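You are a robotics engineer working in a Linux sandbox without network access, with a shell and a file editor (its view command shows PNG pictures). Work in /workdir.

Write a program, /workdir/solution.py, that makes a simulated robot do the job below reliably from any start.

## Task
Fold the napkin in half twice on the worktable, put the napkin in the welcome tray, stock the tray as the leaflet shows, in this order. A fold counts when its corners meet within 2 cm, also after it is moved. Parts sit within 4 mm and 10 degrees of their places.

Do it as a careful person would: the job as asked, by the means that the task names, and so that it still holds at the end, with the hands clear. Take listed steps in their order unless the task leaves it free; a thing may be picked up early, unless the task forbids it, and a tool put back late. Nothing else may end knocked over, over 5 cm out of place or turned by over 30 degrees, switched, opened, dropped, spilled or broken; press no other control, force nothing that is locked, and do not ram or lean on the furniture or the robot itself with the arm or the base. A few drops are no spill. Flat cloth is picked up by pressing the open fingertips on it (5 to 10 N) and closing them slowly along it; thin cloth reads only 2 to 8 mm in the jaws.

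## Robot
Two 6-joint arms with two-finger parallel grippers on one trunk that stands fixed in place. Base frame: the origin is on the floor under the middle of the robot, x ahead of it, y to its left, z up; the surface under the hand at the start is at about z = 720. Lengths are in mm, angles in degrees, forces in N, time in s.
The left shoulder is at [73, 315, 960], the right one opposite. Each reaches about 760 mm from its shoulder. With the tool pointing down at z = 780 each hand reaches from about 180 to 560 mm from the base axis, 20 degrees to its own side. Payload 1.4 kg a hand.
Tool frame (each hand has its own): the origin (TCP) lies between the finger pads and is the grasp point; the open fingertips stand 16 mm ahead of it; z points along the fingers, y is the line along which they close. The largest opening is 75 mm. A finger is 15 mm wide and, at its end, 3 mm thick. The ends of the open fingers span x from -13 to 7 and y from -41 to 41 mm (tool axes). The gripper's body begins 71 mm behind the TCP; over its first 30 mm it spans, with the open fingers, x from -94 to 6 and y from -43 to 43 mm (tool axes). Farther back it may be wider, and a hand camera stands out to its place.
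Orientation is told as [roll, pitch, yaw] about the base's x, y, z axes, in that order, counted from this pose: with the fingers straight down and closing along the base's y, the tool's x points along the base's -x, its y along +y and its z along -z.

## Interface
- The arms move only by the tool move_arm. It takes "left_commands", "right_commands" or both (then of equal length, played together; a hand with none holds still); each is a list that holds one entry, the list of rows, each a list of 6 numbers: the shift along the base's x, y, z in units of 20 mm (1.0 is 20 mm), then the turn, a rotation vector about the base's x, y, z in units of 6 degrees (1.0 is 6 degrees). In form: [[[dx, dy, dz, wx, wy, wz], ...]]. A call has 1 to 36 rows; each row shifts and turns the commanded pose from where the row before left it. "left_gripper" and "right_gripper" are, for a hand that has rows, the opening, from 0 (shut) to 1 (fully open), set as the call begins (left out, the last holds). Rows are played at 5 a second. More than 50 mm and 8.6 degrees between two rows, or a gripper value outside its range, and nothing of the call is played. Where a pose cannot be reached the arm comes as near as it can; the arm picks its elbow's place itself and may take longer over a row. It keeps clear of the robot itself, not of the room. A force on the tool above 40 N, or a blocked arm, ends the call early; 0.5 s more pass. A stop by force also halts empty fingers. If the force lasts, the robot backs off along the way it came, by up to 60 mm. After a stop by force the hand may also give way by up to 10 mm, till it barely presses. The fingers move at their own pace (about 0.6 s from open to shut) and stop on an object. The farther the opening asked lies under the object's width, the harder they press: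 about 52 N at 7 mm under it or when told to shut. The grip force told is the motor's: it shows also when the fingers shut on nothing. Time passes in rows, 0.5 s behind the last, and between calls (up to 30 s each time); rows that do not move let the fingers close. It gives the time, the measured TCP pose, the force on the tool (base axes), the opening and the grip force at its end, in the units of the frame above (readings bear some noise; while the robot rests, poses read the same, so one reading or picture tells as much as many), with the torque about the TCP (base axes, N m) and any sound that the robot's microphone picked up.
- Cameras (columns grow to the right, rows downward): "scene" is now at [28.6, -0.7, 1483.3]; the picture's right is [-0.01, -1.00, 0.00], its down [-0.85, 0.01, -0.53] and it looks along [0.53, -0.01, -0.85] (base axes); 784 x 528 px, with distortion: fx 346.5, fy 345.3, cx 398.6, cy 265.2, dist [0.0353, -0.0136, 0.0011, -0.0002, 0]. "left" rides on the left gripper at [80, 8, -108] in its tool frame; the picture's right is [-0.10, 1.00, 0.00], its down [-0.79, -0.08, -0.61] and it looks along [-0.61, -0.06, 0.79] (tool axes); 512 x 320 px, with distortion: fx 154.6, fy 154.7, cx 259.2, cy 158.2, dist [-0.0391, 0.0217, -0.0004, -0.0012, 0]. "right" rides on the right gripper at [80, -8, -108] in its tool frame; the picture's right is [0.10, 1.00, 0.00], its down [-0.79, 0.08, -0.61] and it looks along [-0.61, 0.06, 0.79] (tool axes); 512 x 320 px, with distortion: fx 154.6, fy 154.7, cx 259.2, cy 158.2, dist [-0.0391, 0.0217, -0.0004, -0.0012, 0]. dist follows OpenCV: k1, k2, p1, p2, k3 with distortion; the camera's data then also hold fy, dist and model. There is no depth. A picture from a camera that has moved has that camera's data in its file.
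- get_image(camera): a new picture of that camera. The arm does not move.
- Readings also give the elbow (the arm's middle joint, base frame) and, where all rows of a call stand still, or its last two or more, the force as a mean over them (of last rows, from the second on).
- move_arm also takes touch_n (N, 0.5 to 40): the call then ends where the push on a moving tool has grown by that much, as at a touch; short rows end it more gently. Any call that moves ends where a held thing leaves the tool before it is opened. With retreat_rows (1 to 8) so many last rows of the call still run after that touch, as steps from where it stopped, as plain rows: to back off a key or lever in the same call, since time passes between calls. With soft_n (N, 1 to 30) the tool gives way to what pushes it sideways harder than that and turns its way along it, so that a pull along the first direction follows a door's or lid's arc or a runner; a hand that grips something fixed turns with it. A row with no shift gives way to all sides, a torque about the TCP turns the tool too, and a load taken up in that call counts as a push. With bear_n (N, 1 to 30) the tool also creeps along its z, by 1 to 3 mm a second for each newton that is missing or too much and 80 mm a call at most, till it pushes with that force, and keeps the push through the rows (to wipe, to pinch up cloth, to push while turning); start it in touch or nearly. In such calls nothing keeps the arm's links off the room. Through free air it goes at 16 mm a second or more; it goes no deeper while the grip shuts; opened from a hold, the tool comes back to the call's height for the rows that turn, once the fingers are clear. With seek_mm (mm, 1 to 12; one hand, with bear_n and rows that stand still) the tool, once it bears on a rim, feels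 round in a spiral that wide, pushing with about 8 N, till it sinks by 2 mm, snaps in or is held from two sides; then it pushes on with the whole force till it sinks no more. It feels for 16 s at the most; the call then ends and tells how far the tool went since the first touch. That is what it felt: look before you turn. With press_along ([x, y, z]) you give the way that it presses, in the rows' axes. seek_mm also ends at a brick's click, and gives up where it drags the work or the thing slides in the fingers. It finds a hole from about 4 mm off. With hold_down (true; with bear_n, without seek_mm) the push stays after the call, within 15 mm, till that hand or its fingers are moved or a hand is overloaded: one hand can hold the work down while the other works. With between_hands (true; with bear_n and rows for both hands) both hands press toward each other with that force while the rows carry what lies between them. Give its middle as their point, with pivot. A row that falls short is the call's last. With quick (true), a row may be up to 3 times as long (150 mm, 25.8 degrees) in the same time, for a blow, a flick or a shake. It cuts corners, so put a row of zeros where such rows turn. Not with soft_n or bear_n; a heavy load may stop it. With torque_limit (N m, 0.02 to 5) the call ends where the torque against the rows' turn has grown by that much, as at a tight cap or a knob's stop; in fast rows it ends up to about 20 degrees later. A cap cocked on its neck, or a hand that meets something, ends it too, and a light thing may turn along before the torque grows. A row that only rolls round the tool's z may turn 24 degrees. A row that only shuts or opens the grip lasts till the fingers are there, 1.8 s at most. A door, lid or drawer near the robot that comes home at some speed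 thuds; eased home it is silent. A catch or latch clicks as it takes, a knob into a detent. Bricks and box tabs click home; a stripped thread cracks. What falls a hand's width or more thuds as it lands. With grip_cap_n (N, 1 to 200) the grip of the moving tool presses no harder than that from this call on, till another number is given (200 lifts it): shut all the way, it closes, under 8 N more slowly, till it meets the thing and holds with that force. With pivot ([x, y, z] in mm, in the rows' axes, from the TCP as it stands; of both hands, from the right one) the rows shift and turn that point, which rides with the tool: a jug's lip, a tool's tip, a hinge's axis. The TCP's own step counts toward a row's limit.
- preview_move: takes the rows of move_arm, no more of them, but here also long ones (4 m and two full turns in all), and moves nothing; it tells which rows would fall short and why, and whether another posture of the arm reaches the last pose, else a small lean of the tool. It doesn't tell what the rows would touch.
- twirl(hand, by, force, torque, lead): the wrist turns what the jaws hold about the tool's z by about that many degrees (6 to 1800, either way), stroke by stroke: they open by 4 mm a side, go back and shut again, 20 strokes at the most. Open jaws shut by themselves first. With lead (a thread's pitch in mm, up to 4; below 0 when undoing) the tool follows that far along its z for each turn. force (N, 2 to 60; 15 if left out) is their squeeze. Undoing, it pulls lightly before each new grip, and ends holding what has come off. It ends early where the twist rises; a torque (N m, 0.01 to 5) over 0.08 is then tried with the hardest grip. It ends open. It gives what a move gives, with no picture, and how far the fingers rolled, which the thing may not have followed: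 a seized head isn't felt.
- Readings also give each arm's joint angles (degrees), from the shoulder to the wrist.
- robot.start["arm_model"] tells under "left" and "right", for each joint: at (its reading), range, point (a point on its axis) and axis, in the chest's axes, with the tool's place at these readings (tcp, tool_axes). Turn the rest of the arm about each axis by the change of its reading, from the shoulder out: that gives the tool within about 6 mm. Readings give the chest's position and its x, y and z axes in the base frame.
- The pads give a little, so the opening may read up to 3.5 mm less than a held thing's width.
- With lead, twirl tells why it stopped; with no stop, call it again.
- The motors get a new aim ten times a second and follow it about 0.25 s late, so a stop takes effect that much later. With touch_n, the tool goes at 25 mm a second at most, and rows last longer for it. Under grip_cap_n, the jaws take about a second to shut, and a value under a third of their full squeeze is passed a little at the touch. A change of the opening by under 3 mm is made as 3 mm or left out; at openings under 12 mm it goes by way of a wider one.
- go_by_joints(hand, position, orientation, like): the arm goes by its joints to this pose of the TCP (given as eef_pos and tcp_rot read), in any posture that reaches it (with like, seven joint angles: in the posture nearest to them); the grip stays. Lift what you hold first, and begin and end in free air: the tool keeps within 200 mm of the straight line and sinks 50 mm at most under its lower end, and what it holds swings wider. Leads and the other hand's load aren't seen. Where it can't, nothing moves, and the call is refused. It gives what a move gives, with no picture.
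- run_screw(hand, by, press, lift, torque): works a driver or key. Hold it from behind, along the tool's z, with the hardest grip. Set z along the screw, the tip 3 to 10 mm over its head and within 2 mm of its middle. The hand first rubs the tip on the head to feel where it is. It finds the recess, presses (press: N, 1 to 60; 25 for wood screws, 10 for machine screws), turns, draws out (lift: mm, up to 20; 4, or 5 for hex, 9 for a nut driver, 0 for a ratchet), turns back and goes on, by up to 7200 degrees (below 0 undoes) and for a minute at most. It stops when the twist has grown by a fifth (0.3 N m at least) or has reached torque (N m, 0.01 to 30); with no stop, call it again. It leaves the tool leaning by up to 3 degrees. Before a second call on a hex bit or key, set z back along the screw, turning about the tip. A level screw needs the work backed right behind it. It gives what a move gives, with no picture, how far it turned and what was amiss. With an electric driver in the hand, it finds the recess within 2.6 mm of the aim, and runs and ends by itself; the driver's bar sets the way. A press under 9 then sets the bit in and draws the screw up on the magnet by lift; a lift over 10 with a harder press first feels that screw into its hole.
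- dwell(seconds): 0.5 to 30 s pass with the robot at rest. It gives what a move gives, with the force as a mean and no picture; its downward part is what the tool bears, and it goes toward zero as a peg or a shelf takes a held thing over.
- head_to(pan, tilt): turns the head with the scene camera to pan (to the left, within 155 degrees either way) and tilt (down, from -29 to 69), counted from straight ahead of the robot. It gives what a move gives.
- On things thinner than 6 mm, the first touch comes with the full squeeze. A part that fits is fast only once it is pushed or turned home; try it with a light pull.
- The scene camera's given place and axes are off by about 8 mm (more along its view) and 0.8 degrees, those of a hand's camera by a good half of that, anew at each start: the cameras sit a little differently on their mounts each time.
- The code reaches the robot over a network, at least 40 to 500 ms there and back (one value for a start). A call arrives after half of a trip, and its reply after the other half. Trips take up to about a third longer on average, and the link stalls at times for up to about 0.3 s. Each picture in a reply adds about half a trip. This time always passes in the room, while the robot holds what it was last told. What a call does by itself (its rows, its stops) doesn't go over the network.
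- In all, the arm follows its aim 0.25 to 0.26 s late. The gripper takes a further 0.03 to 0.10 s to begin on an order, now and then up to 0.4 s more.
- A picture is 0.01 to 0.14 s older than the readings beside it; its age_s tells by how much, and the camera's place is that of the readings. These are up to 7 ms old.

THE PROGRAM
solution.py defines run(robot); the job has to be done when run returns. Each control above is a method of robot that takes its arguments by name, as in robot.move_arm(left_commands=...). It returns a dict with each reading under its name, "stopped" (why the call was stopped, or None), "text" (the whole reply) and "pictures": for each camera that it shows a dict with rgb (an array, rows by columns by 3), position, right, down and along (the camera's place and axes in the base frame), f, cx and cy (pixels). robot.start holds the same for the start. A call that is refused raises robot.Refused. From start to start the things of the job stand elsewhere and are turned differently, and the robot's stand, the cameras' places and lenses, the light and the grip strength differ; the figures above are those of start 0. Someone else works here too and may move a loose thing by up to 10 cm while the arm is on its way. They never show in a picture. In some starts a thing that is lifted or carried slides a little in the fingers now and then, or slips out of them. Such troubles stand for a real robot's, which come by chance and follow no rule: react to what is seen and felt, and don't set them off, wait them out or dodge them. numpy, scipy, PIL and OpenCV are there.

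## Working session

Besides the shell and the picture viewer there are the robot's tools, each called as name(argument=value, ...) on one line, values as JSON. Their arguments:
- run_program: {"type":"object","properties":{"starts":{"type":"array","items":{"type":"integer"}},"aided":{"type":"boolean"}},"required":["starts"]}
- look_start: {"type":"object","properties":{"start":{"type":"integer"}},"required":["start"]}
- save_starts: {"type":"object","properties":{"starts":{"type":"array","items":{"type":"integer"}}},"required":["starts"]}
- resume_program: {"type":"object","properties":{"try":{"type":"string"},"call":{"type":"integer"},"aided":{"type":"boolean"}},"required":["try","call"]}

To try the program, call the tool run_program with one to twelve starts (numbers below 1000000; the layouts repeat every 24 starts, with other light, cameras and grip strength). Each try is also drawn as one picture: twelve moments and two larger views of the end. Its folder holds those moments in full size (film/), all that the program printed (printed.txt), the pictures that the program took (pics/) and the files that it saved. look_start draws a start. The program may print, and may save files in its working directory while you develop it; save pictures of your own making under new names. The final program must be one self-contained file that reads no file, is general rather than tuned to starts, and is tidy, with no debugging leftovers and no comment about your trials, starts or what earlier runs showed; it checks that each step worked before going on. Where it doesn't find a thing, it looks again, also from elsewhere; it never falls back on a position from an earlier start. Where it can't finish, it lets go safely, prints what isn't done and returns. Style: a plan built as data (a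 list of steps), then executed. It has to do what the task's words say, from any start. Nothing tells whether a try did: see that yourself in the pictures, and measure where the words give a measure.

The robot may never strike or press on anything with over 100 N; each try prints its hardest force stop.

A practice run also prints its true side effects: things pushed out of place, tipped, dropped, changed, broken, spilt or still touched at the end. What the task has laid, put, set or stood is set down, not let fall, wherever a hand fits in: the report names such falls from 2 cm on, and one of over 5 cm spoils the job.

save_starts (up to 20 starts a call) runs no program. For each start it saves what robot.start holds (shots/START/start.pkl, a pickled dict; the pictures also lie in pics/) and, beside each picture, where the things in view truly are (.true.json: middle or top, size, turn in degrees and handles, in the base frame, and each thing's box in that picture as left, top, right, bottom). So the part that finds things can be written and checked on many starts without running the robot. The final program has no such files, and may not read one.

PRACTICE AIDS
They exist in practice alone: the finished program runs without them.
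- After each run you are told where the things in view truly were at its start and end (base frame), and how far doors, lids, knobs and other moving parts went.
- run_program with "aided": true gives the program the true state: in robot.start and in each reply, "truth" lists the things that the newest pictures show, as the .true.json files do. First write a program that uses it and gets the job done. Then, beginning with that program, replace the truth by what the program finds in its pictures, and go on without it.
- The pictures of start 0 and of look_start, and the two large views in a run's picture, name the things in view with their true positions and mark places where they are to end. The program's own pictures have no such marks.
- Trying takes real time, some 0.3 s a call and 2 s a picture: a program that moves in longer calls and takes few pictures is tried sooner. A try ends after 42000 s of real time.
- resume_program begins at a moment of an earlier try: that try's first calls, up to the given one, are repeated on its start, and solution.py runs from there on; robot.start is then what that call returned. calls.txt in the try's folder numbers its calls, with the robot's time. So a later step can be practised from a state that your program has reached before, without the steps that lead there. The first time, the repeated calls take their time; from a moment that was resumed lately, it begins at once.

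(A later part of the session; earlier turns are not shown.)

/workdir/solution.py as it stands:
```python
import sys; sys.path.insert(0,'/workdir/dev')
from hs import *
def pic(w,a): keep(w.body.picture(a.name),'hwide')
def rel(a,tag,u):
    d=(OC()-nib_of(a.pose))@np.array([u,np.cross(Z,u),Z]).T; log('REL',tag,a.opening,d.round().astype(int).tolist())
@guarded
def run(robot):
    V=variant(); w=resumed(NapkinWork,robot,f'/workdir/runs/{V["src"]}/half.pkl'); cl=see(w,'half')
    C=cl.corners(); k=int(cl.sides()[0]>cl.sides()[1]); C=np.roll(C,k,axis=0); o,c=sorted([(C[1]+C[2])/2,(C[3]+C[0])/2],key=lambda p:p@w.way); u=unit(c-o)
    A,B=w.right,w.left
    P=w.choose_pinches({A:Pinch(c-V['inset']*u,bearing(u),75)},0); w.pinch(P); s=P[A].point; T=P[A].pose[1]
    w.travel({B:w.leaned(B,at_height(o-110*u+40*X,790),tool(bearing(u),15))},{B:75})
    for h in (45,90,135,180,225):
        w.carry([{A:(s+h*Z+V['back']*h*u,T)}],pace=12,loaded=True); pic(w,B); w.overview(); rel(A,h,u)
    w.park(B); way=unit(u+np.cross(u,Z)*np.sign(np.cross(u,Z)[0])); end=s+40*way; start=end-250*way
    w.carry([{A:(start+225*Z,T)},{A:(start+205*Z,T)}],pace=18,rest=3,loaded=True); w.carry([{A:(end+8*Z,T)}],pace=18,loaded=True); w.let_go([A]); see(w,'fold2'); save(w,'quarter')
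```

```bash
cd /workdir/dev && tail -n 12 src/b_table.py; head -n 75 src/c_arms.py; cat src/g_cloth.py src/k_hands.py
```

```text
                gx, gy = (g[use] for g in np.gradient((a + b) / 2, CELL))
                d = (P - view.p)[use]
                n = np.c_[gx, gy, -(gx * d[:, 0] + gy * d[:, 1]) / d[:, 2]]
                J, e = np.c_[n, np.cross(d, n)], (b - a)[use]
                w = 1 / (1 + (blur((b - a) ** 2, 4)[use] / 0.4) ** 2) / (1 + e * e)
                H = (J * w[:, None]).T @ J + np.diag([0.3, 0.3, 0.3, 3e3, 3e3, 3e3])
                step = np.linalg.solve(H, J.T @ (w * e))
                view = view.moved(step[:3], step[3:])
                if norm(step[:3]) < 0.1:
                    break
        fit = (a * b)[use].mean() / np.sqrt((a * a)[use].mean() * (b * b)[use].mean())
        return view, float(fit), 20 * np.linalg.inv(H)
# ---------------------------------------------------------------- the arms

FULL_OPENING = 75.0
TIP = 16.0
SHORT = 'a hand fell short of its way'
# A joint stops this far short of its command, held by friction.
SLACK = np.radians([0.33, 1.12, 0.88, 0.7, 0.56, 0.62])
# In small steps: how far it stops short after turning back, how far it slips on when it does not,
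# and the scatter of both.
SLACK_BACK = np.radians([0.24, 1.04, 0.82, 0.62, 0.55, 0.55])
SLIP = np.radians([0.02, 0.03, 0.17, 0.14, 0.08, 0.15])
SCATTER_BACK = np.radians([0.11, 0.33, 0.28, 0.2, 0.14, 0.16])
SCATTER_ON = np.radians([0.11, 0.15, 0.2, 0.2, 0.16, 0.15])
# The outlines of the two fingertips in the right hand's picture, in pixels from their apexes,
# and where such an apex is on the tool.
TIP_OUTLINES = [np.array([[-1, 4.3], [-3.2, 4.6], [-6.8, 8.1], [-17.2, 20], [-27.7, 28], [-1.1, 28], [-0.2, 20], [-0.2, 4.6]]),
                np.array([[1.3, 4.3], [-0.5, 4.6], [-1.8, 8.3], [-3.2, 12.3], [-3.6, 28], [23.3, 28], [15.3, 20], [3.1, 4.6]])]
TIP_APEXES = np.array([[8.4, -38.8, 17.8], [8.4, 38.8, 17.8]])
# Spheres (x, y, z, radius) in the tool's frame: a shut finger, and the rest of the hand with its camera.
FINGER = np.array([[x, r, z, r] for z, back, r in ((14, 2, 2), (7, -8, 2.3), (0, -14, 2.8), (-10, -22, 3.5), (-20, -29, 4.5),
                                                  (-32, -38, 6), (-46, -58, 8), (-60, -80, 11))
                   for x in np.linspace(back, 7 - r, int((7 - back) / (2 * r + 3)) + 2)])
HAND = np.array([[x, y, -87, 17] for x in (-78, -44, -10) for y in (-28, 0, 28)]
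                + [[-44, 0, -125, 40], [-66, 0, -166, 42], [-22, 0, -166, 42], [-44, 0, -205, 45]]
                + [[25, 0, -135, 12], [55, 0, -125, 12], [85, 0, -116, 25]])


def find_tip(image, outline, expected):
    """The pixel of a fingertip's apex, dark before a bright ground, and how well it matches."""
    apex = np.array([27 if outline[:, 0].mean() < 0 else 16, 4])
    shape = np.zeros((30 * 8, 44 * 8), np.uint8)
    cv2.fillPoly(shape, [np.round((outline + apex + 0.5) * 8 - 0.5).astype(np.int32)], 255)
    shape = blur(cv2.resize(shape, (44, 30), interpolation=cv2.INTER_AREA), 0.9)
    u, v = np.round(expected - apex - 14).astype(int)
    score = cv2.matchTemplate(-np.clip(image[v:v + 58, u:u + 72], 70, 160), shape, cv2.TM_CCOEFF_NORMED)
    _, top, _, at = cv2.minMaxLoc(cv2.resize(score, None, fx=10, fy=10, interpolation=cv2.INTER_CUBIC))
    return np.array([u, v]) + apex + (np.array(at) - 4.5) / 10, top


class Arm:
    """One arm: its readings, and what the pictures have taught about where it truly is."""

    def __init__(self, name, start):
        self.name, self.side = name, (1 if name == 'left' else -1)
        self.chain = Chain(start['arm_model'][name], np.array(start['chest position']))
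        self.update(start)
        self.lag = np.zeros(6)
        camera = View(start['pictures'][name])
        p, R = self.read
        self.camera = camera.placed(R.T @ (camera.p - p), R.T @ camera.R)
        self.mount = np.zeros(3)
        self.backdrops, self.tips = [], [(None, 0.0)] * 2
        self.fixes = []
        self.weights = None

    def update(self, reply):
        roll, pitch, yaw = reply[self.name + '_tcp_rot']
        self.read = np.array(reply[self.name + '_eef_pos'], float), tool(yaw, -pitch, roll)
        q = np.radians(reply[self.name + '_joint angles'])[JOINTS]
        exact = self.chain.solve(self.read, q, -3)
        self.q = exact if exact is not None and np.abs(exact - q).max() < 0.01 else q
        self.opening = reply[self.name + '_opening']
        self.squeeze = reply[self.name + '_finger_force']
        self.force = np.array(reply[self.name + '_contact_force'], float)

    def fit_mount(self, rgb):
        """Shifts the camera on the tool so that the open fingertips are where its pictures show them."""
        self.backdrops.append(rgb[..., 0].astype(np.float32))
        images = self.backdrops[-1], np.percentile(self.backdrops, 85, axis=0).astype(np.float32)
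        outlines = TIP_OUTLINES if self.side < 0 else [o * [-1, 1] for o in TIP_OUTLINES[::-1]]
        for i, expected in enumerate(self.camera.project(TIP_APEXES)):
            found = [find_tip(image, outlines[i], expected) for image in images]
            self.tips[i] = max(found + [self.tips[i]], key=lambda tip: tip[1])
        if self.tip_match > 0.8:
            tips = np.array([uv for uv, _ in self.tips])
# ---------------------------------------------------------------- seeing the napkin

NAPKIN = 288.0
CHECK = 27.0


@dataclass
class Bend:
    """A convex bend of an outline: its point, the ways along the outline from it, and its angle."""
    point: np.ndarray
    ahead: np.ndarray
    behind: np.ndarray
    angle: float
    index: int

    @property
    def inward(self):
        return heading(bearing(self.ahead) + self.angle / 2)

    @property
    def hold(self):
        """Where to pinch it, and the hand's yaw."""
        inset = np.clip(19 / np.tan(np.radians(self.angle / 2)), 15, 38)
        return self.point + inset * self.inward, bearing(self.inward)


@dataclass
class Cloth:
    """The napkin's outline on the table, counter-clockwise, a point every two millimetres.

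    `weave` holds, for each point, four times the direction of the checks beside it as a complex number.
    """
    outline: np.ndarray
    weave: np.ndarray
    mask: np.ndarray

    @property
    def area(self):
        return cv2.contourArea(self.outline[:, :2].astype(np.float32))

    @property
    def middle(self):
        m = cv2.moments(self.outline[:, :2].astype(np.float32))
        return np.array([m['m10'] / m['m00'], m['m01'] / m['m00'], TABLE_Z])

    def corners(self):
        """The corners of the four straight sides that fit the outline best: near right, far right, far left, near left."""
        box = cv2.boxPoints(cv2.minAreaRect(self.outline[:, :2].astype(np.float32))).astype(float)
        box = np.c_[box, np.full(4, TABLE_Z)]
        box = box[np.argsort([bearing(p - box.mean(0)) for p in box])]
        sides = []
        for a, b in zip(box, np.roll(box, -1, axis=0)):
            u = unit(b - a)
            n = np.cross(Z, u)
            s, d = (self.outline - a) @ u, (self.outline - a) @ n
            near = (np.abs(s / norm(b - a) - 0.5) < 0.42) & (d < 0.4 * np.abs((box - a) @ n).max())
            slope, offset = np.polyfit(s[near], d[near], 1) if near.sum() > 5 else (0, 0)
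            sides.append((a + offset * n, u + slope * n))
        return np.array([p + u * np.linalg.lstsq(np.c_[u, -v], q - p, rcond=None)[0][0]
                         for (p, u), (q, v) in zip(sides[-1:] + sides[:-1], sides)])

    def sides(self):
        """The lengths of the right, far, left and near side."""
        corners = self.corners()
        return np.linalg.norm(np.roll(corners, -1, axis=0) - corners, axis=1)

    def bends(self):
        n = 14
        ahead, behind = (np.roll(self.outline, k, axis=0) - self.outline for k in (-n, n))
        angles = np.degrees(np.arctan2(np.cross(ahead, behind)[:, 2], (ahead * behind).sum(1))) % 360
        bends = []
        for i in np.flatnonzero((angles == ndimage.minimum_filter1d(angles, 2 * n + 1, mode='wrap')) & (angles < 165)):
            sides = [self.outline.take(i + way * np.arange(4, 24), axis=0, mode='wrap') for way in (1, -1)]
            u, v = (unit(side[10:].mean(0) - side[:10].mean(0)) for side in sides)
            along = np.linalg.lstsq(np.c_[u, -v], sides[1].mean(0) - sides[0].mean(0), rcond=None)[0][0]
            tip = sides[0].mean(0) + along * u - self.outline[i]
            bends.append(Bend(self.outline[i] + unit(tip) * min(norm(tip), 6), u, v, (bearing(v) - bearing(u)) % 360, i))
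        return [bend for bend in bends if bend.angle < 165]

    def hems(self):
        """Stretches of the outline between two bends as (merit, start, end). Long, straight ones along the checks are best."""
        found = []
        for a, b in itertools.permutations(self.bends(), 2):
            chord = b.point - a.point
            part = np.arange(a.index, a.index + (b.index - a.index) % len(self.outline)) % len(self.outline)
            if 110 < norm(chord) < 1.25 * NAPKIN and 2 * len(part) < 1.5 * norm(chord):
                off = np.abs((self.outline[part] - a.point) @ np.cross(Z, unit(chord)))
                along = (self.weave[part] * np.exp(-4j * np.radians(bearing(chord)))).real
                merit = norm(chord) * (0.3 + 0.7 * along.mean()) - 2.5 * off.mean() - 3 * max(norm(chord) - NAPKIN - 14, 0)
                found.append((merit - sum(0.4 * max(bend.angle - 100, 0) for bend in (a, b)), a, b))
        return sorted(found, key=lambda hem: -hem[0])

    def far_sides(self):
        """For a heap: pairs of bends, far enough apart for two hands, as (merit, right, left). The farthest are best."""
        return [(2 * (a.point[0] + b.point[0]), a, b) for a, b in itertools.permutations(self.bends(), 2)
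                if b.point[1] - a.point[1] > 105]


def find_cloth(view, table, height=TABLE_Z + 3):
    """The largest patch of red and white checks on the table."""
    points = table.points + (height - TABLE_Z) * Z
    uv = view.project(points)
    L = logs(sample(view.rgb.astype(np.float32), uv))
    red, yellow = blur(L[..., 0] - L[..., 1], 0.5), blur(L[..., 1] - L[..., 2], 0.6)
    wood = table.known & view.shows(uv)
    paler = np.median(yellow[wood]) - yellow
    pale = (paler > 0.165) & (L.max(-1) > 3.7) & view.shows(uv)
    checks = shrink(pale & (red > np.median(red[wood]) + 0.3), 1)
    count, labels, stats, _ = cv2.connectedComponentsWithStats(shrink(grow(pale & grow(checks, 15), 1), 2).astype(np.uint8))
    if count < 2 or stats[1:, 4].max() * CELL ** 2 < 6000:
        raise Trouble('the napkin is not seen')
    mask = ndimage.binary_fill_holes(grow(labels == 1 + stats[1:, 4].argmax(), 2) & pale)
    fine = cv2.resize(blur(mask, 0.8), None, fx=2, fy=2) > 0.5
    contour = max(cv2.findContours(fine.astype(np.uint8), cv2.RETR_EXTERNAL, cv2.CHAIN_APPROX_NONE)[0], key=len)[:, 0]
    line = table.low + (contour[:, ::-1] - 0.5) * CELL / 2
    line = ndimage.gaussian_filter1d(line, 1.5, axis=0, mode='wrap')
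    if cv2.contourArea(line.astype(np.float32), True) < 0:
        line = line[::-1]
    marks = np.r_[0, np.cumsum(np.linalg.norm(np.diff(line, axis=0), axis=1))]
    line = resampled(line, marks, np.arange(0, marks[-1], 2))
    cells = tuple(np.clip((line - table.low) / CELL, 0, np.array(mask.shape) - 1).astype(int).T)
    inner = shrink(mask, 1)
    pattern = (red - blur(red * inner, 5) / (blur(inner, 5) + 1e-4)) * inner
    ways, power = np.arange(0, 180, 15), []
    for way in ways:
        phase = points @ heading(way) * 2 * np.pi / CHECK
        power.append(blur(blur(pattern * np.cos(phase), 6) ** 2 + blur(pattern * np.sin(phase), 6) ** 2, 4)[cells])
    weave = np.exp(4j * np.radians(ways)) @ power / (np.sum(power, axis=0) + 1e-9)
    weave /= np.abs(weave) + 0.15
    return Cloth(np.c_[line, np.full(len(line), TABLE_Z)], weave, mask)
# ---------------------------------------------------------------- moving about

# The point of the shut fingers that touches the table.
NIB = np.array([5.0, 0.0, 13.0])
TRAVEL_Z = 880.0
ARM_GAP = 34.0


def nib_of(pose):
    return pose[0] + pose[1] @ NIB


def by_nib(point, R):
    return point - R @ NIB, R


class Worker:
    """The robot at its table: pictures, and ways through the room."""

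    def __init__(self, robot):
        self.body = Body(robot)
        self.left, self.right = self.arms = self.body.arms
        self.head = self.table = self.covered = None

    def solids(self):
        return furniture(self.table) if self.table else []

    def other(self, arm):
        return self.right if arm is self.left else self.left

    def leaned(self, arm, point, R, margin=7.0, least=-30, room=-1e3):
        """The pose with the nib at a point, leaned outward from `R` as little as reach and room allow."""
        axis = np.cross(unit(flat(point) - arm.chain.base), Z)
        for lean in sorted(range(least, 90, 5), key=abs):
            pose = by_nib(point, turn(np.radians(lean) * axis) @ R)
            q = arm.joints(pose, margin=margin)
            if q is not None and (room < 0 or clearance(arm.shape(q, 30), self.solids()) > room):
                return pose
        raise Trouble(f'the {arm.name} hand cannot reach {point.round()}')

    @staticmethod
    def gap(poses, opening):
        """How far hands at these poses are from each other."""
        shapes = [arm.shape(arm.joints(pose, margin=1), opening) for arm, pose in poses.items()]
        return gap_between(*shapes) if len(shapes) > 1 else np.inf

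    def raised(self, arm, pose, by):
        try:
            return self.leaned(arm, nib_of(pose) + by * Z, pose[1], 5.0, room=10.0)
        except Trouble:
            return self.leaned(arm, nib_of(pose) + by * Z, pose[1], 3.0)

    def tracks_apart(self, tracks):
        """Whether the arms keep clear of each other when they follow these tracks together."""
        shapes = []
        for arm in self.arms:
            track = tracks.get(arm, np.array([arm.q, arm.q]))
            marks = arm.effort(track, 40)
            shapes.append([arm.shape(q, arm.opening) for q in resampled(track, marks, np.linspace(0, marks[-1], 16))])
        gaps = [gap_between(*two) for two in zip(*shapes)]
        return min(gaps) > min(ARM_GAP + 12, gaps[0], gaps[-1]) - 4

    def way_over(self, arm, goal, aside):
        """A joint track to a pose, over everything that stands on the table, that comes in from `aside` mm to the arm's side."""
        ends = [arm.pose, goal] + [self.leaned(arm, nib_of(goal) + aside * arm.side * Y, goal[1], 3.0)] * (aside > 0)
        for extra in (0, 40, 80, 130, 180):
            start, end, *beside = [self.raised(arm, pose, max(TRAVEL_Z + extra - nib_of(pose)[2], 0)) for pose in ends]
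            over = arm.along_joints(*[arm.joints(pose, margin=1) for pose in (start, *beside, end)])
            if min(clearance(arm.shape(q, FULL_OPENING), self.solids()) for q in over[min(2, len(over) - 1)::2]) > 12:
                break
        down = [arm.joints(blend(end, goal, t), margin=1) for t in (0.5, 1)]
        return arm.along_joints(*over[1:], *[q for q in down if q is not None])

    def travel(self, goals, grips=None):
        """Takes hands to poses by their joints."""
        low = [arm for arm in goals if nib_of(arm.pose)[2] < TRAVEL_Z - 15]
        if low:
            self.body.move({arm: [self.raised(arm, arm.pose, TRAVEL_Z - nib_of(arm.pose)[2])] for arm in low}, rest=0)
        for aside in (0, 80, 160):
            tracks = {arm: self.way_over(arm, goal, aside) for arm, goal in goals.items()}
            if self.tracks_apart(tracks):
                return self.body.follow(tracks, pace=40, grips=grips)
            for a, b in itertools.permutations(goals, 2):
                if self.tracks_apart({a: tracks[a]}) and self.tracks_apart({a: tracks[a][[-1, -1]], b: tracks[b]}):
                    for arm in (a, b):
                        self.body.follow({arm: tracks[arm]}, pace=40, grips=grips and {arm: grips[arm]})
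                    return None
        self.body.move({arm: [self.leaned(arm, nib_of(arm.pose) + 120 * arm.side * Y, arm.pose[1], 3.0)] for arm in goals})
        self.body.follow({arm: self.way_over(arm, goal, 160) for arm, goal in goals.items()}, pace=40, grips=grips)

    def park(self, *arms):
        """Takes hands out of the head's view of the table."""
        goals = {arm: (np.array([150, arm.side * 555, 1000.0]), tool(arm.side * 70, 10)) for arm in arms or self.arms}
        goals = {arm: goal for arm, goal in goals.items() if norm(goal[0] - arm.pose[0]) > 40}
        if goals:
            self.travel(goals)

    def overview(self):
        return self.body.picture('scene').placed(self.head.p, self.head.R)

    def look(self, arm):
        return self.body.look(arm, self.table, self.covered)
```

```bash
cd /workdir/dev && cat src/m_napkin.py; cat hs.py build.py
```

```text
# ---------------------------------------------------------------- handling the napkin

# How much of the napkin hangs under the fingers that hold two corners.
HANGING = NAPKIN - 14
RIDGE_INSET = 17.0


@dataclass
class Pinch:
    """Where the fingertips meet the cloth, and the hand's yaw, opening and lean there.

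    To take several layers, one finger starts beside the hem and sweeps it in while the hand moves by `draw`.
    """
    point: np.ndarray
    yaw: float
    opening: float = 50.0
    draw: np.ndarray = None
    lean: float = 0.0
    cost: float = 0.0

    @property
    def pose(self):
        return by_nib(self.point, tool(self.yaw, self.lean))

    @property
    def grasp(self):
        return self.point if self.draw is None else self.point + self.draw

    @property
    def held(self):
        return by_nib(self.grasp + 6 * Z, tool(self.yaw, self.lean))


@dataclass
class Lay:
    """A planned lift of the napkin through the stops of `rise`, and its way down through the points of `slope`.

    A stop gives, for each hand, the point of its nib and its orientation. `across` points from the right hand to the left.
    """
    pinches: dict
    rise: list
    across: np.ndarray
    widest: float
    slope: list

    def stop(self, middle, span):
        return {arm: (middle + arm.side * span / 2 * self.across, R) for arm, (_, R) in self.rise[-1].items()}


class NapkinWork(Worker):
    """Spreading and folding the napkin."""

    def see_cloth(self):
        self.park()
        view = self.overview()
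        self.table.add(view, self.covered)
        uv = view.project(self.table.points)
        cloth = find_cloth(view, self.table)
        wood = grow(bare_wood(sample(view.rgb.astype(np.float32), uv), view.shows(uv)), 2)
        self.free = (wood | grow(cloth.mask, 5)) & ~self.covered
        return cloth

    def free_places(self):
        """Middles of free patches of table for the open napkin, the roomiest and handiest first."""
        wish, found = np.array([self.table.low[0] + 182, 0, TABLE_Z]), []
        taken = np.pad(~self.free, 1, constant_values=True).astype(np.float32)
        for spare in (120, 100, 80, 60, 40, 20, 0, -20, -40):
            cells = ((NAPKIN + np.array([spare, min(spare, 30)])) / CELL).astype(int)
            blocked = cv2.boxFilter(taken, -1, tuple(cells), normalize=False, borderType=cv2.BORDER_REPLICATE)[1:-1, 1:-1]
            places = self.table.points[blocked < 25]
            if len(places):
                cost = np.linalg.norm((places - wish) * [2, 1, 1], axis=1) - spare - 2 * min(spare, 40)
                found.append((cost.min(), places[cost.argmin()]))
        if not found:
            raise Trouble('there is no room for the napkin on the table')
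        return [place for _, place in sorted(found, key=lambda f: f[0])]

    def pinch_options(self, arm, wish, spread):
        """Pinches like the wished one that an arm can make with both fingertips on the table, each with the arm's shape."""
        options, out = [], bearing(wish.point - arm.chain.base)
        for change, flip in itertools.product(range(-spread, spread + 1, 10), (0, 180)):
            yaw, last = out + wrap(wish.yaw + change + flip - out), None
            for lean in sorted(range(-25, 45, 5), key=abs) if abs(yaw - out) < (90 if spread > 20 else 130) else []:
                if spread > 20 and last is not None and lean < last + 15:
                    continue
                pinch = replace(wish, yaw=yaw, lean=lean, cost=(change / (5 + spread / 4)) ** 2 + (lean / 35) ** 2 + (lean / 40) ** 6)
                q = arm.joints(shifted(pinch.pose, -8 * Z), margin=9)
                if q is not None and clearance(arm.shape(q, wish.opening), self.solids()) > 5:
                    q, last = arm.joints(pinch.held, q, margin=6), lean
                    if q is not None:
                        options.append((pinch, arm.shape(q, wish.opening if wish.draw is None else 3)))
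        return options

    def choose_pinches(self, wishes, spread):
        """The best pinches like the wished ones that the hands can make together."""
        options = [self.pinch_options(arm, wish, spread) for arm, wish in wishes.items()]
        best, least = None, np.inf
        for choice in sorted(itertools.product(*options), key=lambda c: sum(pinch.cost for pinch, _ in c)):
            pinches, shapes = zip(*choice)
            cost = sum(pinch.cost for pinch in pinches)
            if cost > least:
                break
            gap = gap_between(*shapes) if len(shapes) > 1 else np.inf
            cost += 0.2 * max(ARM_GAP + 12 - gap, 0)
            if gap > ARM_GAP and cost < least:
                best, least = dict(zip(wishes, pinches)), cost
        return best

    def holding(self, stop, margins=(11.0,)):
        """Poses for a stop, leaned as reach and room need it."""
        for margin, gap, least in itertools.product(margins, (ARM_GAP + 10, ARM_GAP), (-30, 10, 20, 30, 40)):
            try:
                poses = {arm: self.leaned(arm, point, R, margin, least, margin - 5) for arm, (point, R) in stop.items()}
            except Trouble:
                continue
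            if self.gap(poses, 5) > gap - 11 + margin:
                return poses
        raise Trouble('the hands cannot hold the napkin there')

    def carry(self, stops, **options):
        poses = [self.holding(stop, (11.0, 7.0, 3.0)) for stop in stops]
        self.body.move({arm: [p[arm] for p in poses] for arm in stops[0]}, **options)

    def approach(self, pinches):
        """Brings open fingertips to just above the cloth. Returns the poses in which they will touch it."""
        self.travel({arm: self.raised(arm, pinch.pose, 70) for arm, pinch in pinches.items()},
                    {arm: pinch.opening for arm, pinch in pinches.items()})
        for arm in pinches:
            self.look(arm)
        poses = {arm: self.leaned(arm, pinch.point, pinch.pose[1], 6.0) for arm, pinch in pinches.items()}
        hover = {arm: shifted(pose, 12 * Z) for arm, pose in poses.items()}
        self.body.move({arm: [pose] for arm, pose in hover.items()}, pace=18)
        self.body.settle(hover, within=1.5, rounds=3, degrees=1.5)
        return poses

    def pinch(self, pinches):
        """Presses the fingertips on the cloth and shuts them. Raises Trouble if they get nothing."""
        poses = self.approach(pinches)
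        depths = {arm: np.clip(18 * (norm(flat(pose[0]) - arm.chain.base) / 430) ** 1.5, 12, 24) for arm, pose in poses.items()}
        self.body.move({arm: [shifted(pose, -depths[arm] * Z)] for arm, pose in poses.items()}, pace=10, pressing=True)
        HOOK('pressed')
        shut, draws = {arm: 0 for arm in poses}, {arm: pinch.draw for arm, pinch in pinches.items() if pinch.draw is not None}
        if draws:
            self.body.move({arm: [shifted(arm.pose, draw)] for arm, draw in draws.items()},
                           pace=8, rest=5, pressing=True, grips=shut, grip_cap_n=60)
        elif self.body.grip(shut, rows=8, grip_cap_n=60)['stopped']:
            raise Trouble('the fingers jammed on the table')
        HOOK('shut')
        self.body.move({arm: [pinches[arm].held if draws else self.raised(arm, pose, 25)] for arm, pose in poses.items()}, pace=15)
        self.check_held(poses)

    def check_held(self, arms):
        if not all(0.6 < arm.opening < 16 for arm in arms):
            raise Trouble('the napkin is not in the fingers')

    def let_go(self, arms, opening=30):
        if not arms:
            return
        self.body.grip({arm: opening for arm in arms}, rows=3)
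        self.body.move({arm: [self.raised(arm, arm.pose, 30), self.raised(arm, shifted(arm.pose, 20 * arm.side * Y), 70)]
                        for arm in arms}, pace=20, rest=0)

    def stretch(self, lay):
        """Moves the hands apart till the cloth between them is taut. Returns how far apart they are."""
        def span():
            return (nib_of(self.left.pose) - nib_of(self.right.pose)) @ lay.across

        top = np.mean([point for point, _ in lay.rise[-1].values()], axis=0)
        while span() < lay.widest - 6:
            before, step = span(), min(lay.widest / 9, lay.widest - span())
            self.carry([lay.stop(top, before + step)], pace=10, pressing=True)
            self.check_held(self.arms)
            if span() < before + 0.5 * step:
                break
        return span()

    def plan_lay(self, pinches, slope, across, widest=0.0, shares=(1.0, 0.6, 0.2)):
        """How to lift the napkin and draw it down a slope, with the hands abreast along `across`.

        Each of `shares` tells how much of its turn relative to the cloth a hand keeps; with None it keeps its lean too.
        """
        middle = np.mean([pinch.grasp for pinch in pinches.values()], axis=0)
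        top = at_height((middle + slope[0]) / 2, slope[0][2])
        line = sum(arm.side * (pinch.grasp - middle) for arm, pinch in pinches.items())
        spin = wrap(bearing(across) - bearing(line)) if widest else 0.0
        span = widest and np.clip(0.95 * norm(line), min(160, widest - 16), widest - 8)
        for share in shares:
            rise = [{} for _ in range(4)]
            for arm, pinch in pinches.items():
                yaw, lean = pinch.yaw + spin, pinch.lean
                if share:
                    yaw, lean = -arm.side * share * np.clip(-arm.side * yaw, -35, 110), 0
                for stop, t, up in zip(rise, (0.15, 0.45, 0.72, 1), (0.45, 0.75, 0.9, 1)):
                    aside = arm.side * (norm(line) + t * (span - norm(line))) / 2 * heading(bearing(line) + t * spin)
                    stop[arm] = (middle + (top - middle) * [t, t, up] + aside,
                                 tool(pinch.yaw + t * (yaw - pinch.yaw), pinch.lean + t * (lean - pinch.lean)))
            lay = Lay(pinches, rise, heading(bearing(line) + spin), widest, slope)
            try:
                for stop in [lay.stop(point, apart) for point in slope[::-1] + [top] for apart in {span, widest}] + rise:
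                    self.holding(stop)
                return lay
            except Trouble:
                continue
        return None

    def lay(self, lay):
        HOOK('plan', lay.pinches)
        arms = list(lay.pinches)
        try:
            for sweeping in (True, False):
                pinches = {arm: pinch for arm, pinch in lay.pinches.items() if (pinch.draw is not None) == sweeping}
                if pinches:
                    self.pinch(pinches)
            self.carry(lay.rise, pace=25)
            self.check_held(arms)
            span = self.stretch(lay) - 4 if lay.widest else 0
            HOOK('hang')
            self.carry([lay.stop(point, span) for point in lay.slope[:2]], pace=25, rest=3, loaded=True)
            self.carry([lay.stop(point, span) for point in lay.slope[2:]], pace=22, loaded=True)
            HOOK('down')
        except Trouble:
            self.sink([arm for arm in arms if 0.6 < arm.opening < 16], lay)
            raise
        finally:
            self.let_go([arm for arm in arms if arm.opening < 20 or nib_of(arm.pose)[2] < TABLE_Z + 40])

    def sink(self, arms, lay):
        """Takes hands that still hold cloth down to the table, if they can get there."""
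        try:
            if arms and max(nib_of(arm.pose)[2] for arm in arms) > TABLE_Z + 45:
                self.carry([lay.stop(at_height(lay.slope[-1], TABLE_Z + 20), 0.85 * lay.widest)], pace=25, loaded=True)
        except Trouble:
            pass

    def slope_to(self, end, way, length):
        """A slope that starts as far back as there is room, so that the cloth trails behind the hands."""
        room = end[0] - max(self.table.low[0] - 45, 185) if way[0] > 0 else self.table.low[0] + 345 - end[0]
        start = end - way * min(room / abs(way[0]), 1.4 * length)
        return [start + (length + 60) * Z, start + (length + 15) * Z, (start + end) / 2 + (length / 2 + 10) * Z, end + 5 * Z]

    def two_hand_spreads(self, cloth):
        """Lays that take the napkin by the ends of a hem and draw it out with that hem in front."""
        choices = []
        for merit, start, end in cloth.hems()[:6] if cloth.area > 0.3 * NAPKIN ** 2 else cloth.far_sides():
            if min(start.hold[0][0], end.hold[0][0]) > self.table.low[0] + 15:
                for side, bends in ((1, (end, start)), (-1, (start, end))):
                    spin = abs(wrap(90 * side - bearing(end.point - start.point)))
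                    if spin < 125:
                        choices.append((merit - 0.2 * spin + 25 * side, side, bends))
        for _, side, bends in sorted(choices, key=lambda choice: -choice[0])[:6]:
            pinches = self.choose_pinches({arm: Pinch(*bend.hold) for arm, bend in zip(self.arms, bends)}, 80)
            for place in self.free_places()[:3] if pinches else []:
                slope = self.slope_to(place + side * (NAPKIN / 2 - 8) * X, side * X, HANGING)
                yield self.plan_lay(pinches, slope, Y, NAPKIN - 8)

    def one_hand_spreads(self, cloth):
        """Lays that take the napkin by its sharpest tip and draw it out along the diagonal."""
        bends = [bend for bend in cloth.bends() if bend.hold[0][0] > self.table.low[0] + 15]
        for bend in sorted(bends, key=lambda bend: bend.angle - 0.3 * norm(bend.point - cloth.middle))[:4]:
            for arm in sorted(self.arms, key=lambda arm: -arm.side * bend.point[1]):
                pinches = self.choose_pinches({arm: Pinch(*bend.hold)}, 80)
                way = heading(45 * arm.side)
                for place in self.free_places()[:3] if pinches else []:
                    yield self.plan_lay(pinches, self.slope_to(place + 160 * way, way, 1.15 * NAPKIN), Y)

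    def spread_once(self, cloth, one_hand=False):
        """Takes some of the folds out of the napkin by hanging it."""
        two, one = self.two_hand_spreads(cloth), self.one_hand_spreads(cloth)
        self.lay(first(itertools.chain(one, two) if one_hand else itertools.chain(two, one), 'the napkin offers no place to take it by'))

    def ridge_pinches(self, ends, double):
        """Pinches at both ends of a line. If the cloth lies `double`, its hems are at the first end."""
        along = unit(ends[1] - ends[0])
        wishes = [Pinch(ends[0] + RIDGE_INSET * along, bearing(along), 44), Pinch(ends[1] - RIDGE_INSET * along, bearing(along), 44)]
        if double:
            wishes = [Pinch(ends[0] + 14 * along, bearing(along) + 90, 52, 22 * along), replace(wishes[1], opening=64)]
        choices = [self.choose_pinches(dict(zip(self.arms, wishes[::order])), 0) for order in (1, -1) if order * along[1] < 0.4]
        return [pinches for pinches in choices if pinches]

    def is_free(self, middle, way, long, wide):
        d = (self.table.points[::3, ::3] - middle) @ np.array([way, np.cross(Z, way)]).T
        inside = (np.abs(d) < [long / 2, wide / 2]).all(-1)
        return (inside & ~self.free[::3, ::3]).sum() < 4

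    def folds(self, lines, again):
        """Lays that take the napkin by one of these middle lines, so that its halves hang side by side.

        With `again` the strip has to come to lie where it can be folded once more.
        """
        near, choices = self.table.low[0], []
        for ends in lines:
            wide = NAPKIN if again else NAPKIN / 2
            for pinches in self.ridge_pinches(ends, not again):
                line = bearing(pinches[self.left].point - pinches[self.right].point)
                for spin, side, x, y in itertools.product(range(-90, 91, 15), (1, -1), range(100, 240, 30), range(-120, 121, 40)):
                    across, place = heading(line + spin), np.array([max(near, 240) + x, y, TABLE_Z])
                    way = side * np.cross(across, Z)
                    cost = sum(pinch.cost for pinch in pinches.values()) + (spin / 90) ** 2 + (y / 150) ** 2 + (x / 300) ** 2
                    cost += 5 * abs(across[1]) ** 3 if again else 0.5 * (1 - way[0])
                    if across[1] > -0.3 and place[0] - near > (abs(across[0]) * wide + abs(way[0]) * NAPKIN / 2) / 2 + 15:
                        choices.append((cost, pinches, across, way, place, wide))
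        for _, pinches, across, way, place, wide in sorted(choices, key=lambda choice: choice[0]):
            end = place + NAPKIN / 4 * way
            if self.is_free(end - 100 * way, way, 230, wide + 30):
                start, apart = end - 195 * way, norm(pinches[self.left].grasp - pinches[self.right].grasp)
                lay = self.plan_lay(pinches, [start + 175 * Z, start + 150 * Z, end + 7 * Z], across, apart + 10, [None])
                if lay and (not again or self.ridge_pinches([end - NAPKIN / 2 * way, end], True)):
                    yield lay

    @staticmethod
    def lies_flat(cloth):
        return cloth.sides().min() > NAPKIN - 24 and cloth.area > 0.89 * NAPKIN ** 2

HOOK=lambda *a: None
"""dev harness: logging wrappers round the built module"""
import sys,pickle,time,os,traceback
sys.path.insert(0,'/workdir/dev')
import sol
from sol import *
np.set_printoptions(precision=1,suppress=True,linewidth=200)
_F=None; STATE=dict(n=0,t=0,truth=None,t0=time.time(),pics=[])
def log(*a):
    global _F
    if _F is None: _F=open('log.txt','w')
    _F.write(f"[{STATE['n']} {STATE['t']:.0f}s {time.time()-STATE['t0']:.0f}r] "+' '.join(str(x) for x in a)+'\n');_F.flush()
_call=Body.call
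def call(self,control,**k):
    r=_call(self,control,**k); STATE['n']+=1; STATE['t']=r.get('time_s',STATE['t'])
    if r.get('truth') is not None: STATE['truth']=r['truth']
    if control!='preview_move':
      for l in r['text'].split('\n'):
        if any(w in l for w in('reach','sound','touch','left the','slip','heard')): log('   !',l[:160])
    if r['stopped']: log('   stopped',r['stopped'])
    return r
Body.call=call
def truth(name):
    T=[t for t in STATE['truth'] or [] if t['name']==name and 'centre' in t]
    return T[0] if T else None
def ypl(R):
    a=Rotation.from_matrix(R@DOWN.T).as_euler('xyz',degrees=True); return np.array([a[2],-a[1],a[0]])
def keep(view,tag,**k):
    STATE['pics'].append(dict(n=STATE['n'],view=view,tag=tag,truth=STATE['truth'],**k))
_look=Body.look
def look(self,arm,*a,**k):
    v=_look(self,arm,*a,**k); fit,w,g,sp=self.last_fit
    log(f'  look {arm.name} fit {fit:.2f} innov',w.p-g.p,np.degrees(turn_of(w.R@g.R.T)),'resid',w.p-v.p,'at',arm.pose[0],ypl(arm.pose[1]),'mount',arm.mount,f'{arm.tip_match:.2f}')
    keep(v,arm.name,pose=arm.pose,read=arm.read,opening=arm.opening,fit=fit,raw=w)
    return v
Body.look=look
def dump(): pickle.dump(STATE['pics'],open('pics.pkl','wb'))
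def guarded(f):
    def run(robot):
        if 'arm_model' not in robot.start:
            pass
        try: f(robot)
        except Exception: log(traceback.format_exc()); print('EXC',traceback.format_exc()[-300:])
        finally: dump()
    return run

def setup(robot):
    """aided dev start: park, level, map in the true frame"""
    b=Body(robot)
    b.play({a:a.along_joints(a.joints(park(a))) for a in b.arms}); b.call('head_to',pan=0,tilt=58)
    head,mid=level_on_table(b.picture('scene'))
    off=flat(mid-[t for t in STATE['truth'] if t['name']=='worktable'][0]['top'][:2]); log('map off',off)
    head=head.moved(-off); M=TableMap(mid-off[:2])
    t=truth('welcome tray'); d=(M.points-t['centre'])@turn(np.radians(t['yaw'])*Z)
    cov=(abs(d[...,0])<140)&(abs(d[...,1])<200); M.add(head,cov)
    return b,head,M,cov
def park(a): return np.array([150,a.side*555,1000.]),tool(a.side*70,10)
def startno(): return int(os.getcwd().split('start')[-1])

def tsolids():
    out=[]
    for t in STATE['all']:
        if 'centre' in t and 'size' in t and t['name']!='napkin':
            R=turn(np.radians(t['yaw'])*Z); h=np.array(t['size'])/2; c=np.array(t['centre'])
            if t.get('tilt',0)>45: h=np.array([h[2],h[2],h[0]])
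            if 'leaflet' in t['name']: out.append(Solid(c+[50,0,0],R,h-[0,50,0])); continue
            out.append(Solid(c,R,h))
    return out
def aided(cls,robot):
    class W(cls):
        def solids(s): return furniture(s.table)+tsolids() if s.table else []
    globals()['W']=W; W.__qualname__='W'; W.__module__='hs'
    w=W(robot); w.park(); w.body.call('head_to',pan=0,tilt=58)
    head,mid=level_on_table(w.body.picture('scene')); STATE['all']=STATE['truth']
    off=flat(mid-[t for t in STATE['truth'] if t['name']=='worktable'][0]['top'][:2]); log('map off',off)
    w.head=head.moved(-off); w.table=M=TableMap(mid-off[:2])
    t=truth('welcome tray'); d=(M.points-t['centre'])@turn(np.radians(t['yaw'])*Z)
    w.covered=(abs(d[...,0])<122)&(abs(d[...,1])<186); M.add(w.head,w.covered)
    w.N=N=np.array(truth('napkin')['centre'])
    for d,z,yaw in [((-90,135),900,25),((-40,135),890,-10),((-100,125),800,-20)]:
        w.travel({a:w.leaned(a,at_height(N+[d[0],a.side*d[1],0],z),tool(-a.side*yaw)) for a in w.arms})
        for a in w.arms: w.look(a)
    return w
def save(w,name):
    r=w.body.robot; w.body.robot=None; pickle.dump((w.__dict__,STATE['all']),open(name+'.pkl','wb')); w.body.robot=r; log('SAVED',name,'after call',STATE['n'])
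def resumed(cls,robot,path):
    class W(cls):
        def solids(s): return furniture(s.table)+tsolids() if s.table else []
    w=W.__new__(W); w.__dict__,STATE['all']=pickle.load(open(path,'rb')); w.body.robot=robot; return w
def nap(tag=''):
    t=truth('napkin')
    if t: log('NAP',tag,t['top_z'],t['lies_open'],np.array(t['own_corners']).astype(int).tolist())
    return t
if hasattr(sol,'Worker'):
    _ov=Worker.overview
    def ov(s):
        v=_ov(s); keep(v,'scene'); nap(); return v
    Worker.overview=ov
    _gr=Body.grip
    def gr(s,o,*a,**k):
        r=_gr(s,o,*a,**k); log('  grip',*[f'{x.name} {x.opening} {x.squeeze}N nib {nib_of(x.pose)} {ypl(x.pose[1])} F {x.force}' for x in o]); return r
    Body.grip=gr
def variant():
    L=open('/workdir/dev/variants.txt').read().strip().split('\n'); open('/workdir/dev/variants.txt','w').write('\n'.join(L[1:])); log('VARIANT',L[0]); return eval(L[0])
def OC(): return np.array(truth('napkin')['own_corners'],float)
def gaps():
    oc=OC(); return [round(norm(oc[i]-oc[j])) for i,j in ((0,1),(2,3),(1,2),(3,0),(0,2),(1,3))]
def hooks(w):
    def hook(tag,pinches=None):
        if tag=='plan':
            STATE['pics'][-1]['poses']=[p.pose for p in pinches.values()]; log('PLAN',[(p.point.round(),round(p.yaw),p.lean) for p in pinches.values()]); return
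        log('  ',tag,*[f'{a.name[0]} open {a.opening} nib {nib_of(a.pose)}' for a in w.arms])
        if tag in('hang','over','down'): w.overview(); STATE['pics'][-1]['tag']=tag
        if tag in ('hang',):
            for a in w.arms:
                if a.opening<74 or nib_of(a.pose)[2]<740: keep(w.body.picture(a.name),'h'+tag)
    sol.HOOK=hook
def see(w,tag):
    c=w.see_cloth(); STATE['pics'][-1]['cloth']=c; log('SEE',tag,'area',round(c.area/NAPKIN**2,2),'sides',c.sides().round(),'true',truth('napkin')['lies_open'],gaps(),OC()[:,2]-720); return c
def ccw():
    oc=OC(); oc[:,2]=720; return oc[np.argsort([bearing(p-oc.mean(0)) for p in oc])]
import glob,sys
src='\n\n'.join(open(f).read() for f in sorted(glob.glob('/workdir/dev/src/*.py')))
open('/workdir/dev/sol.py','w').write(src)
if 'final' in sys.argv: open('/workdir/solution.py','w').write(src)
```

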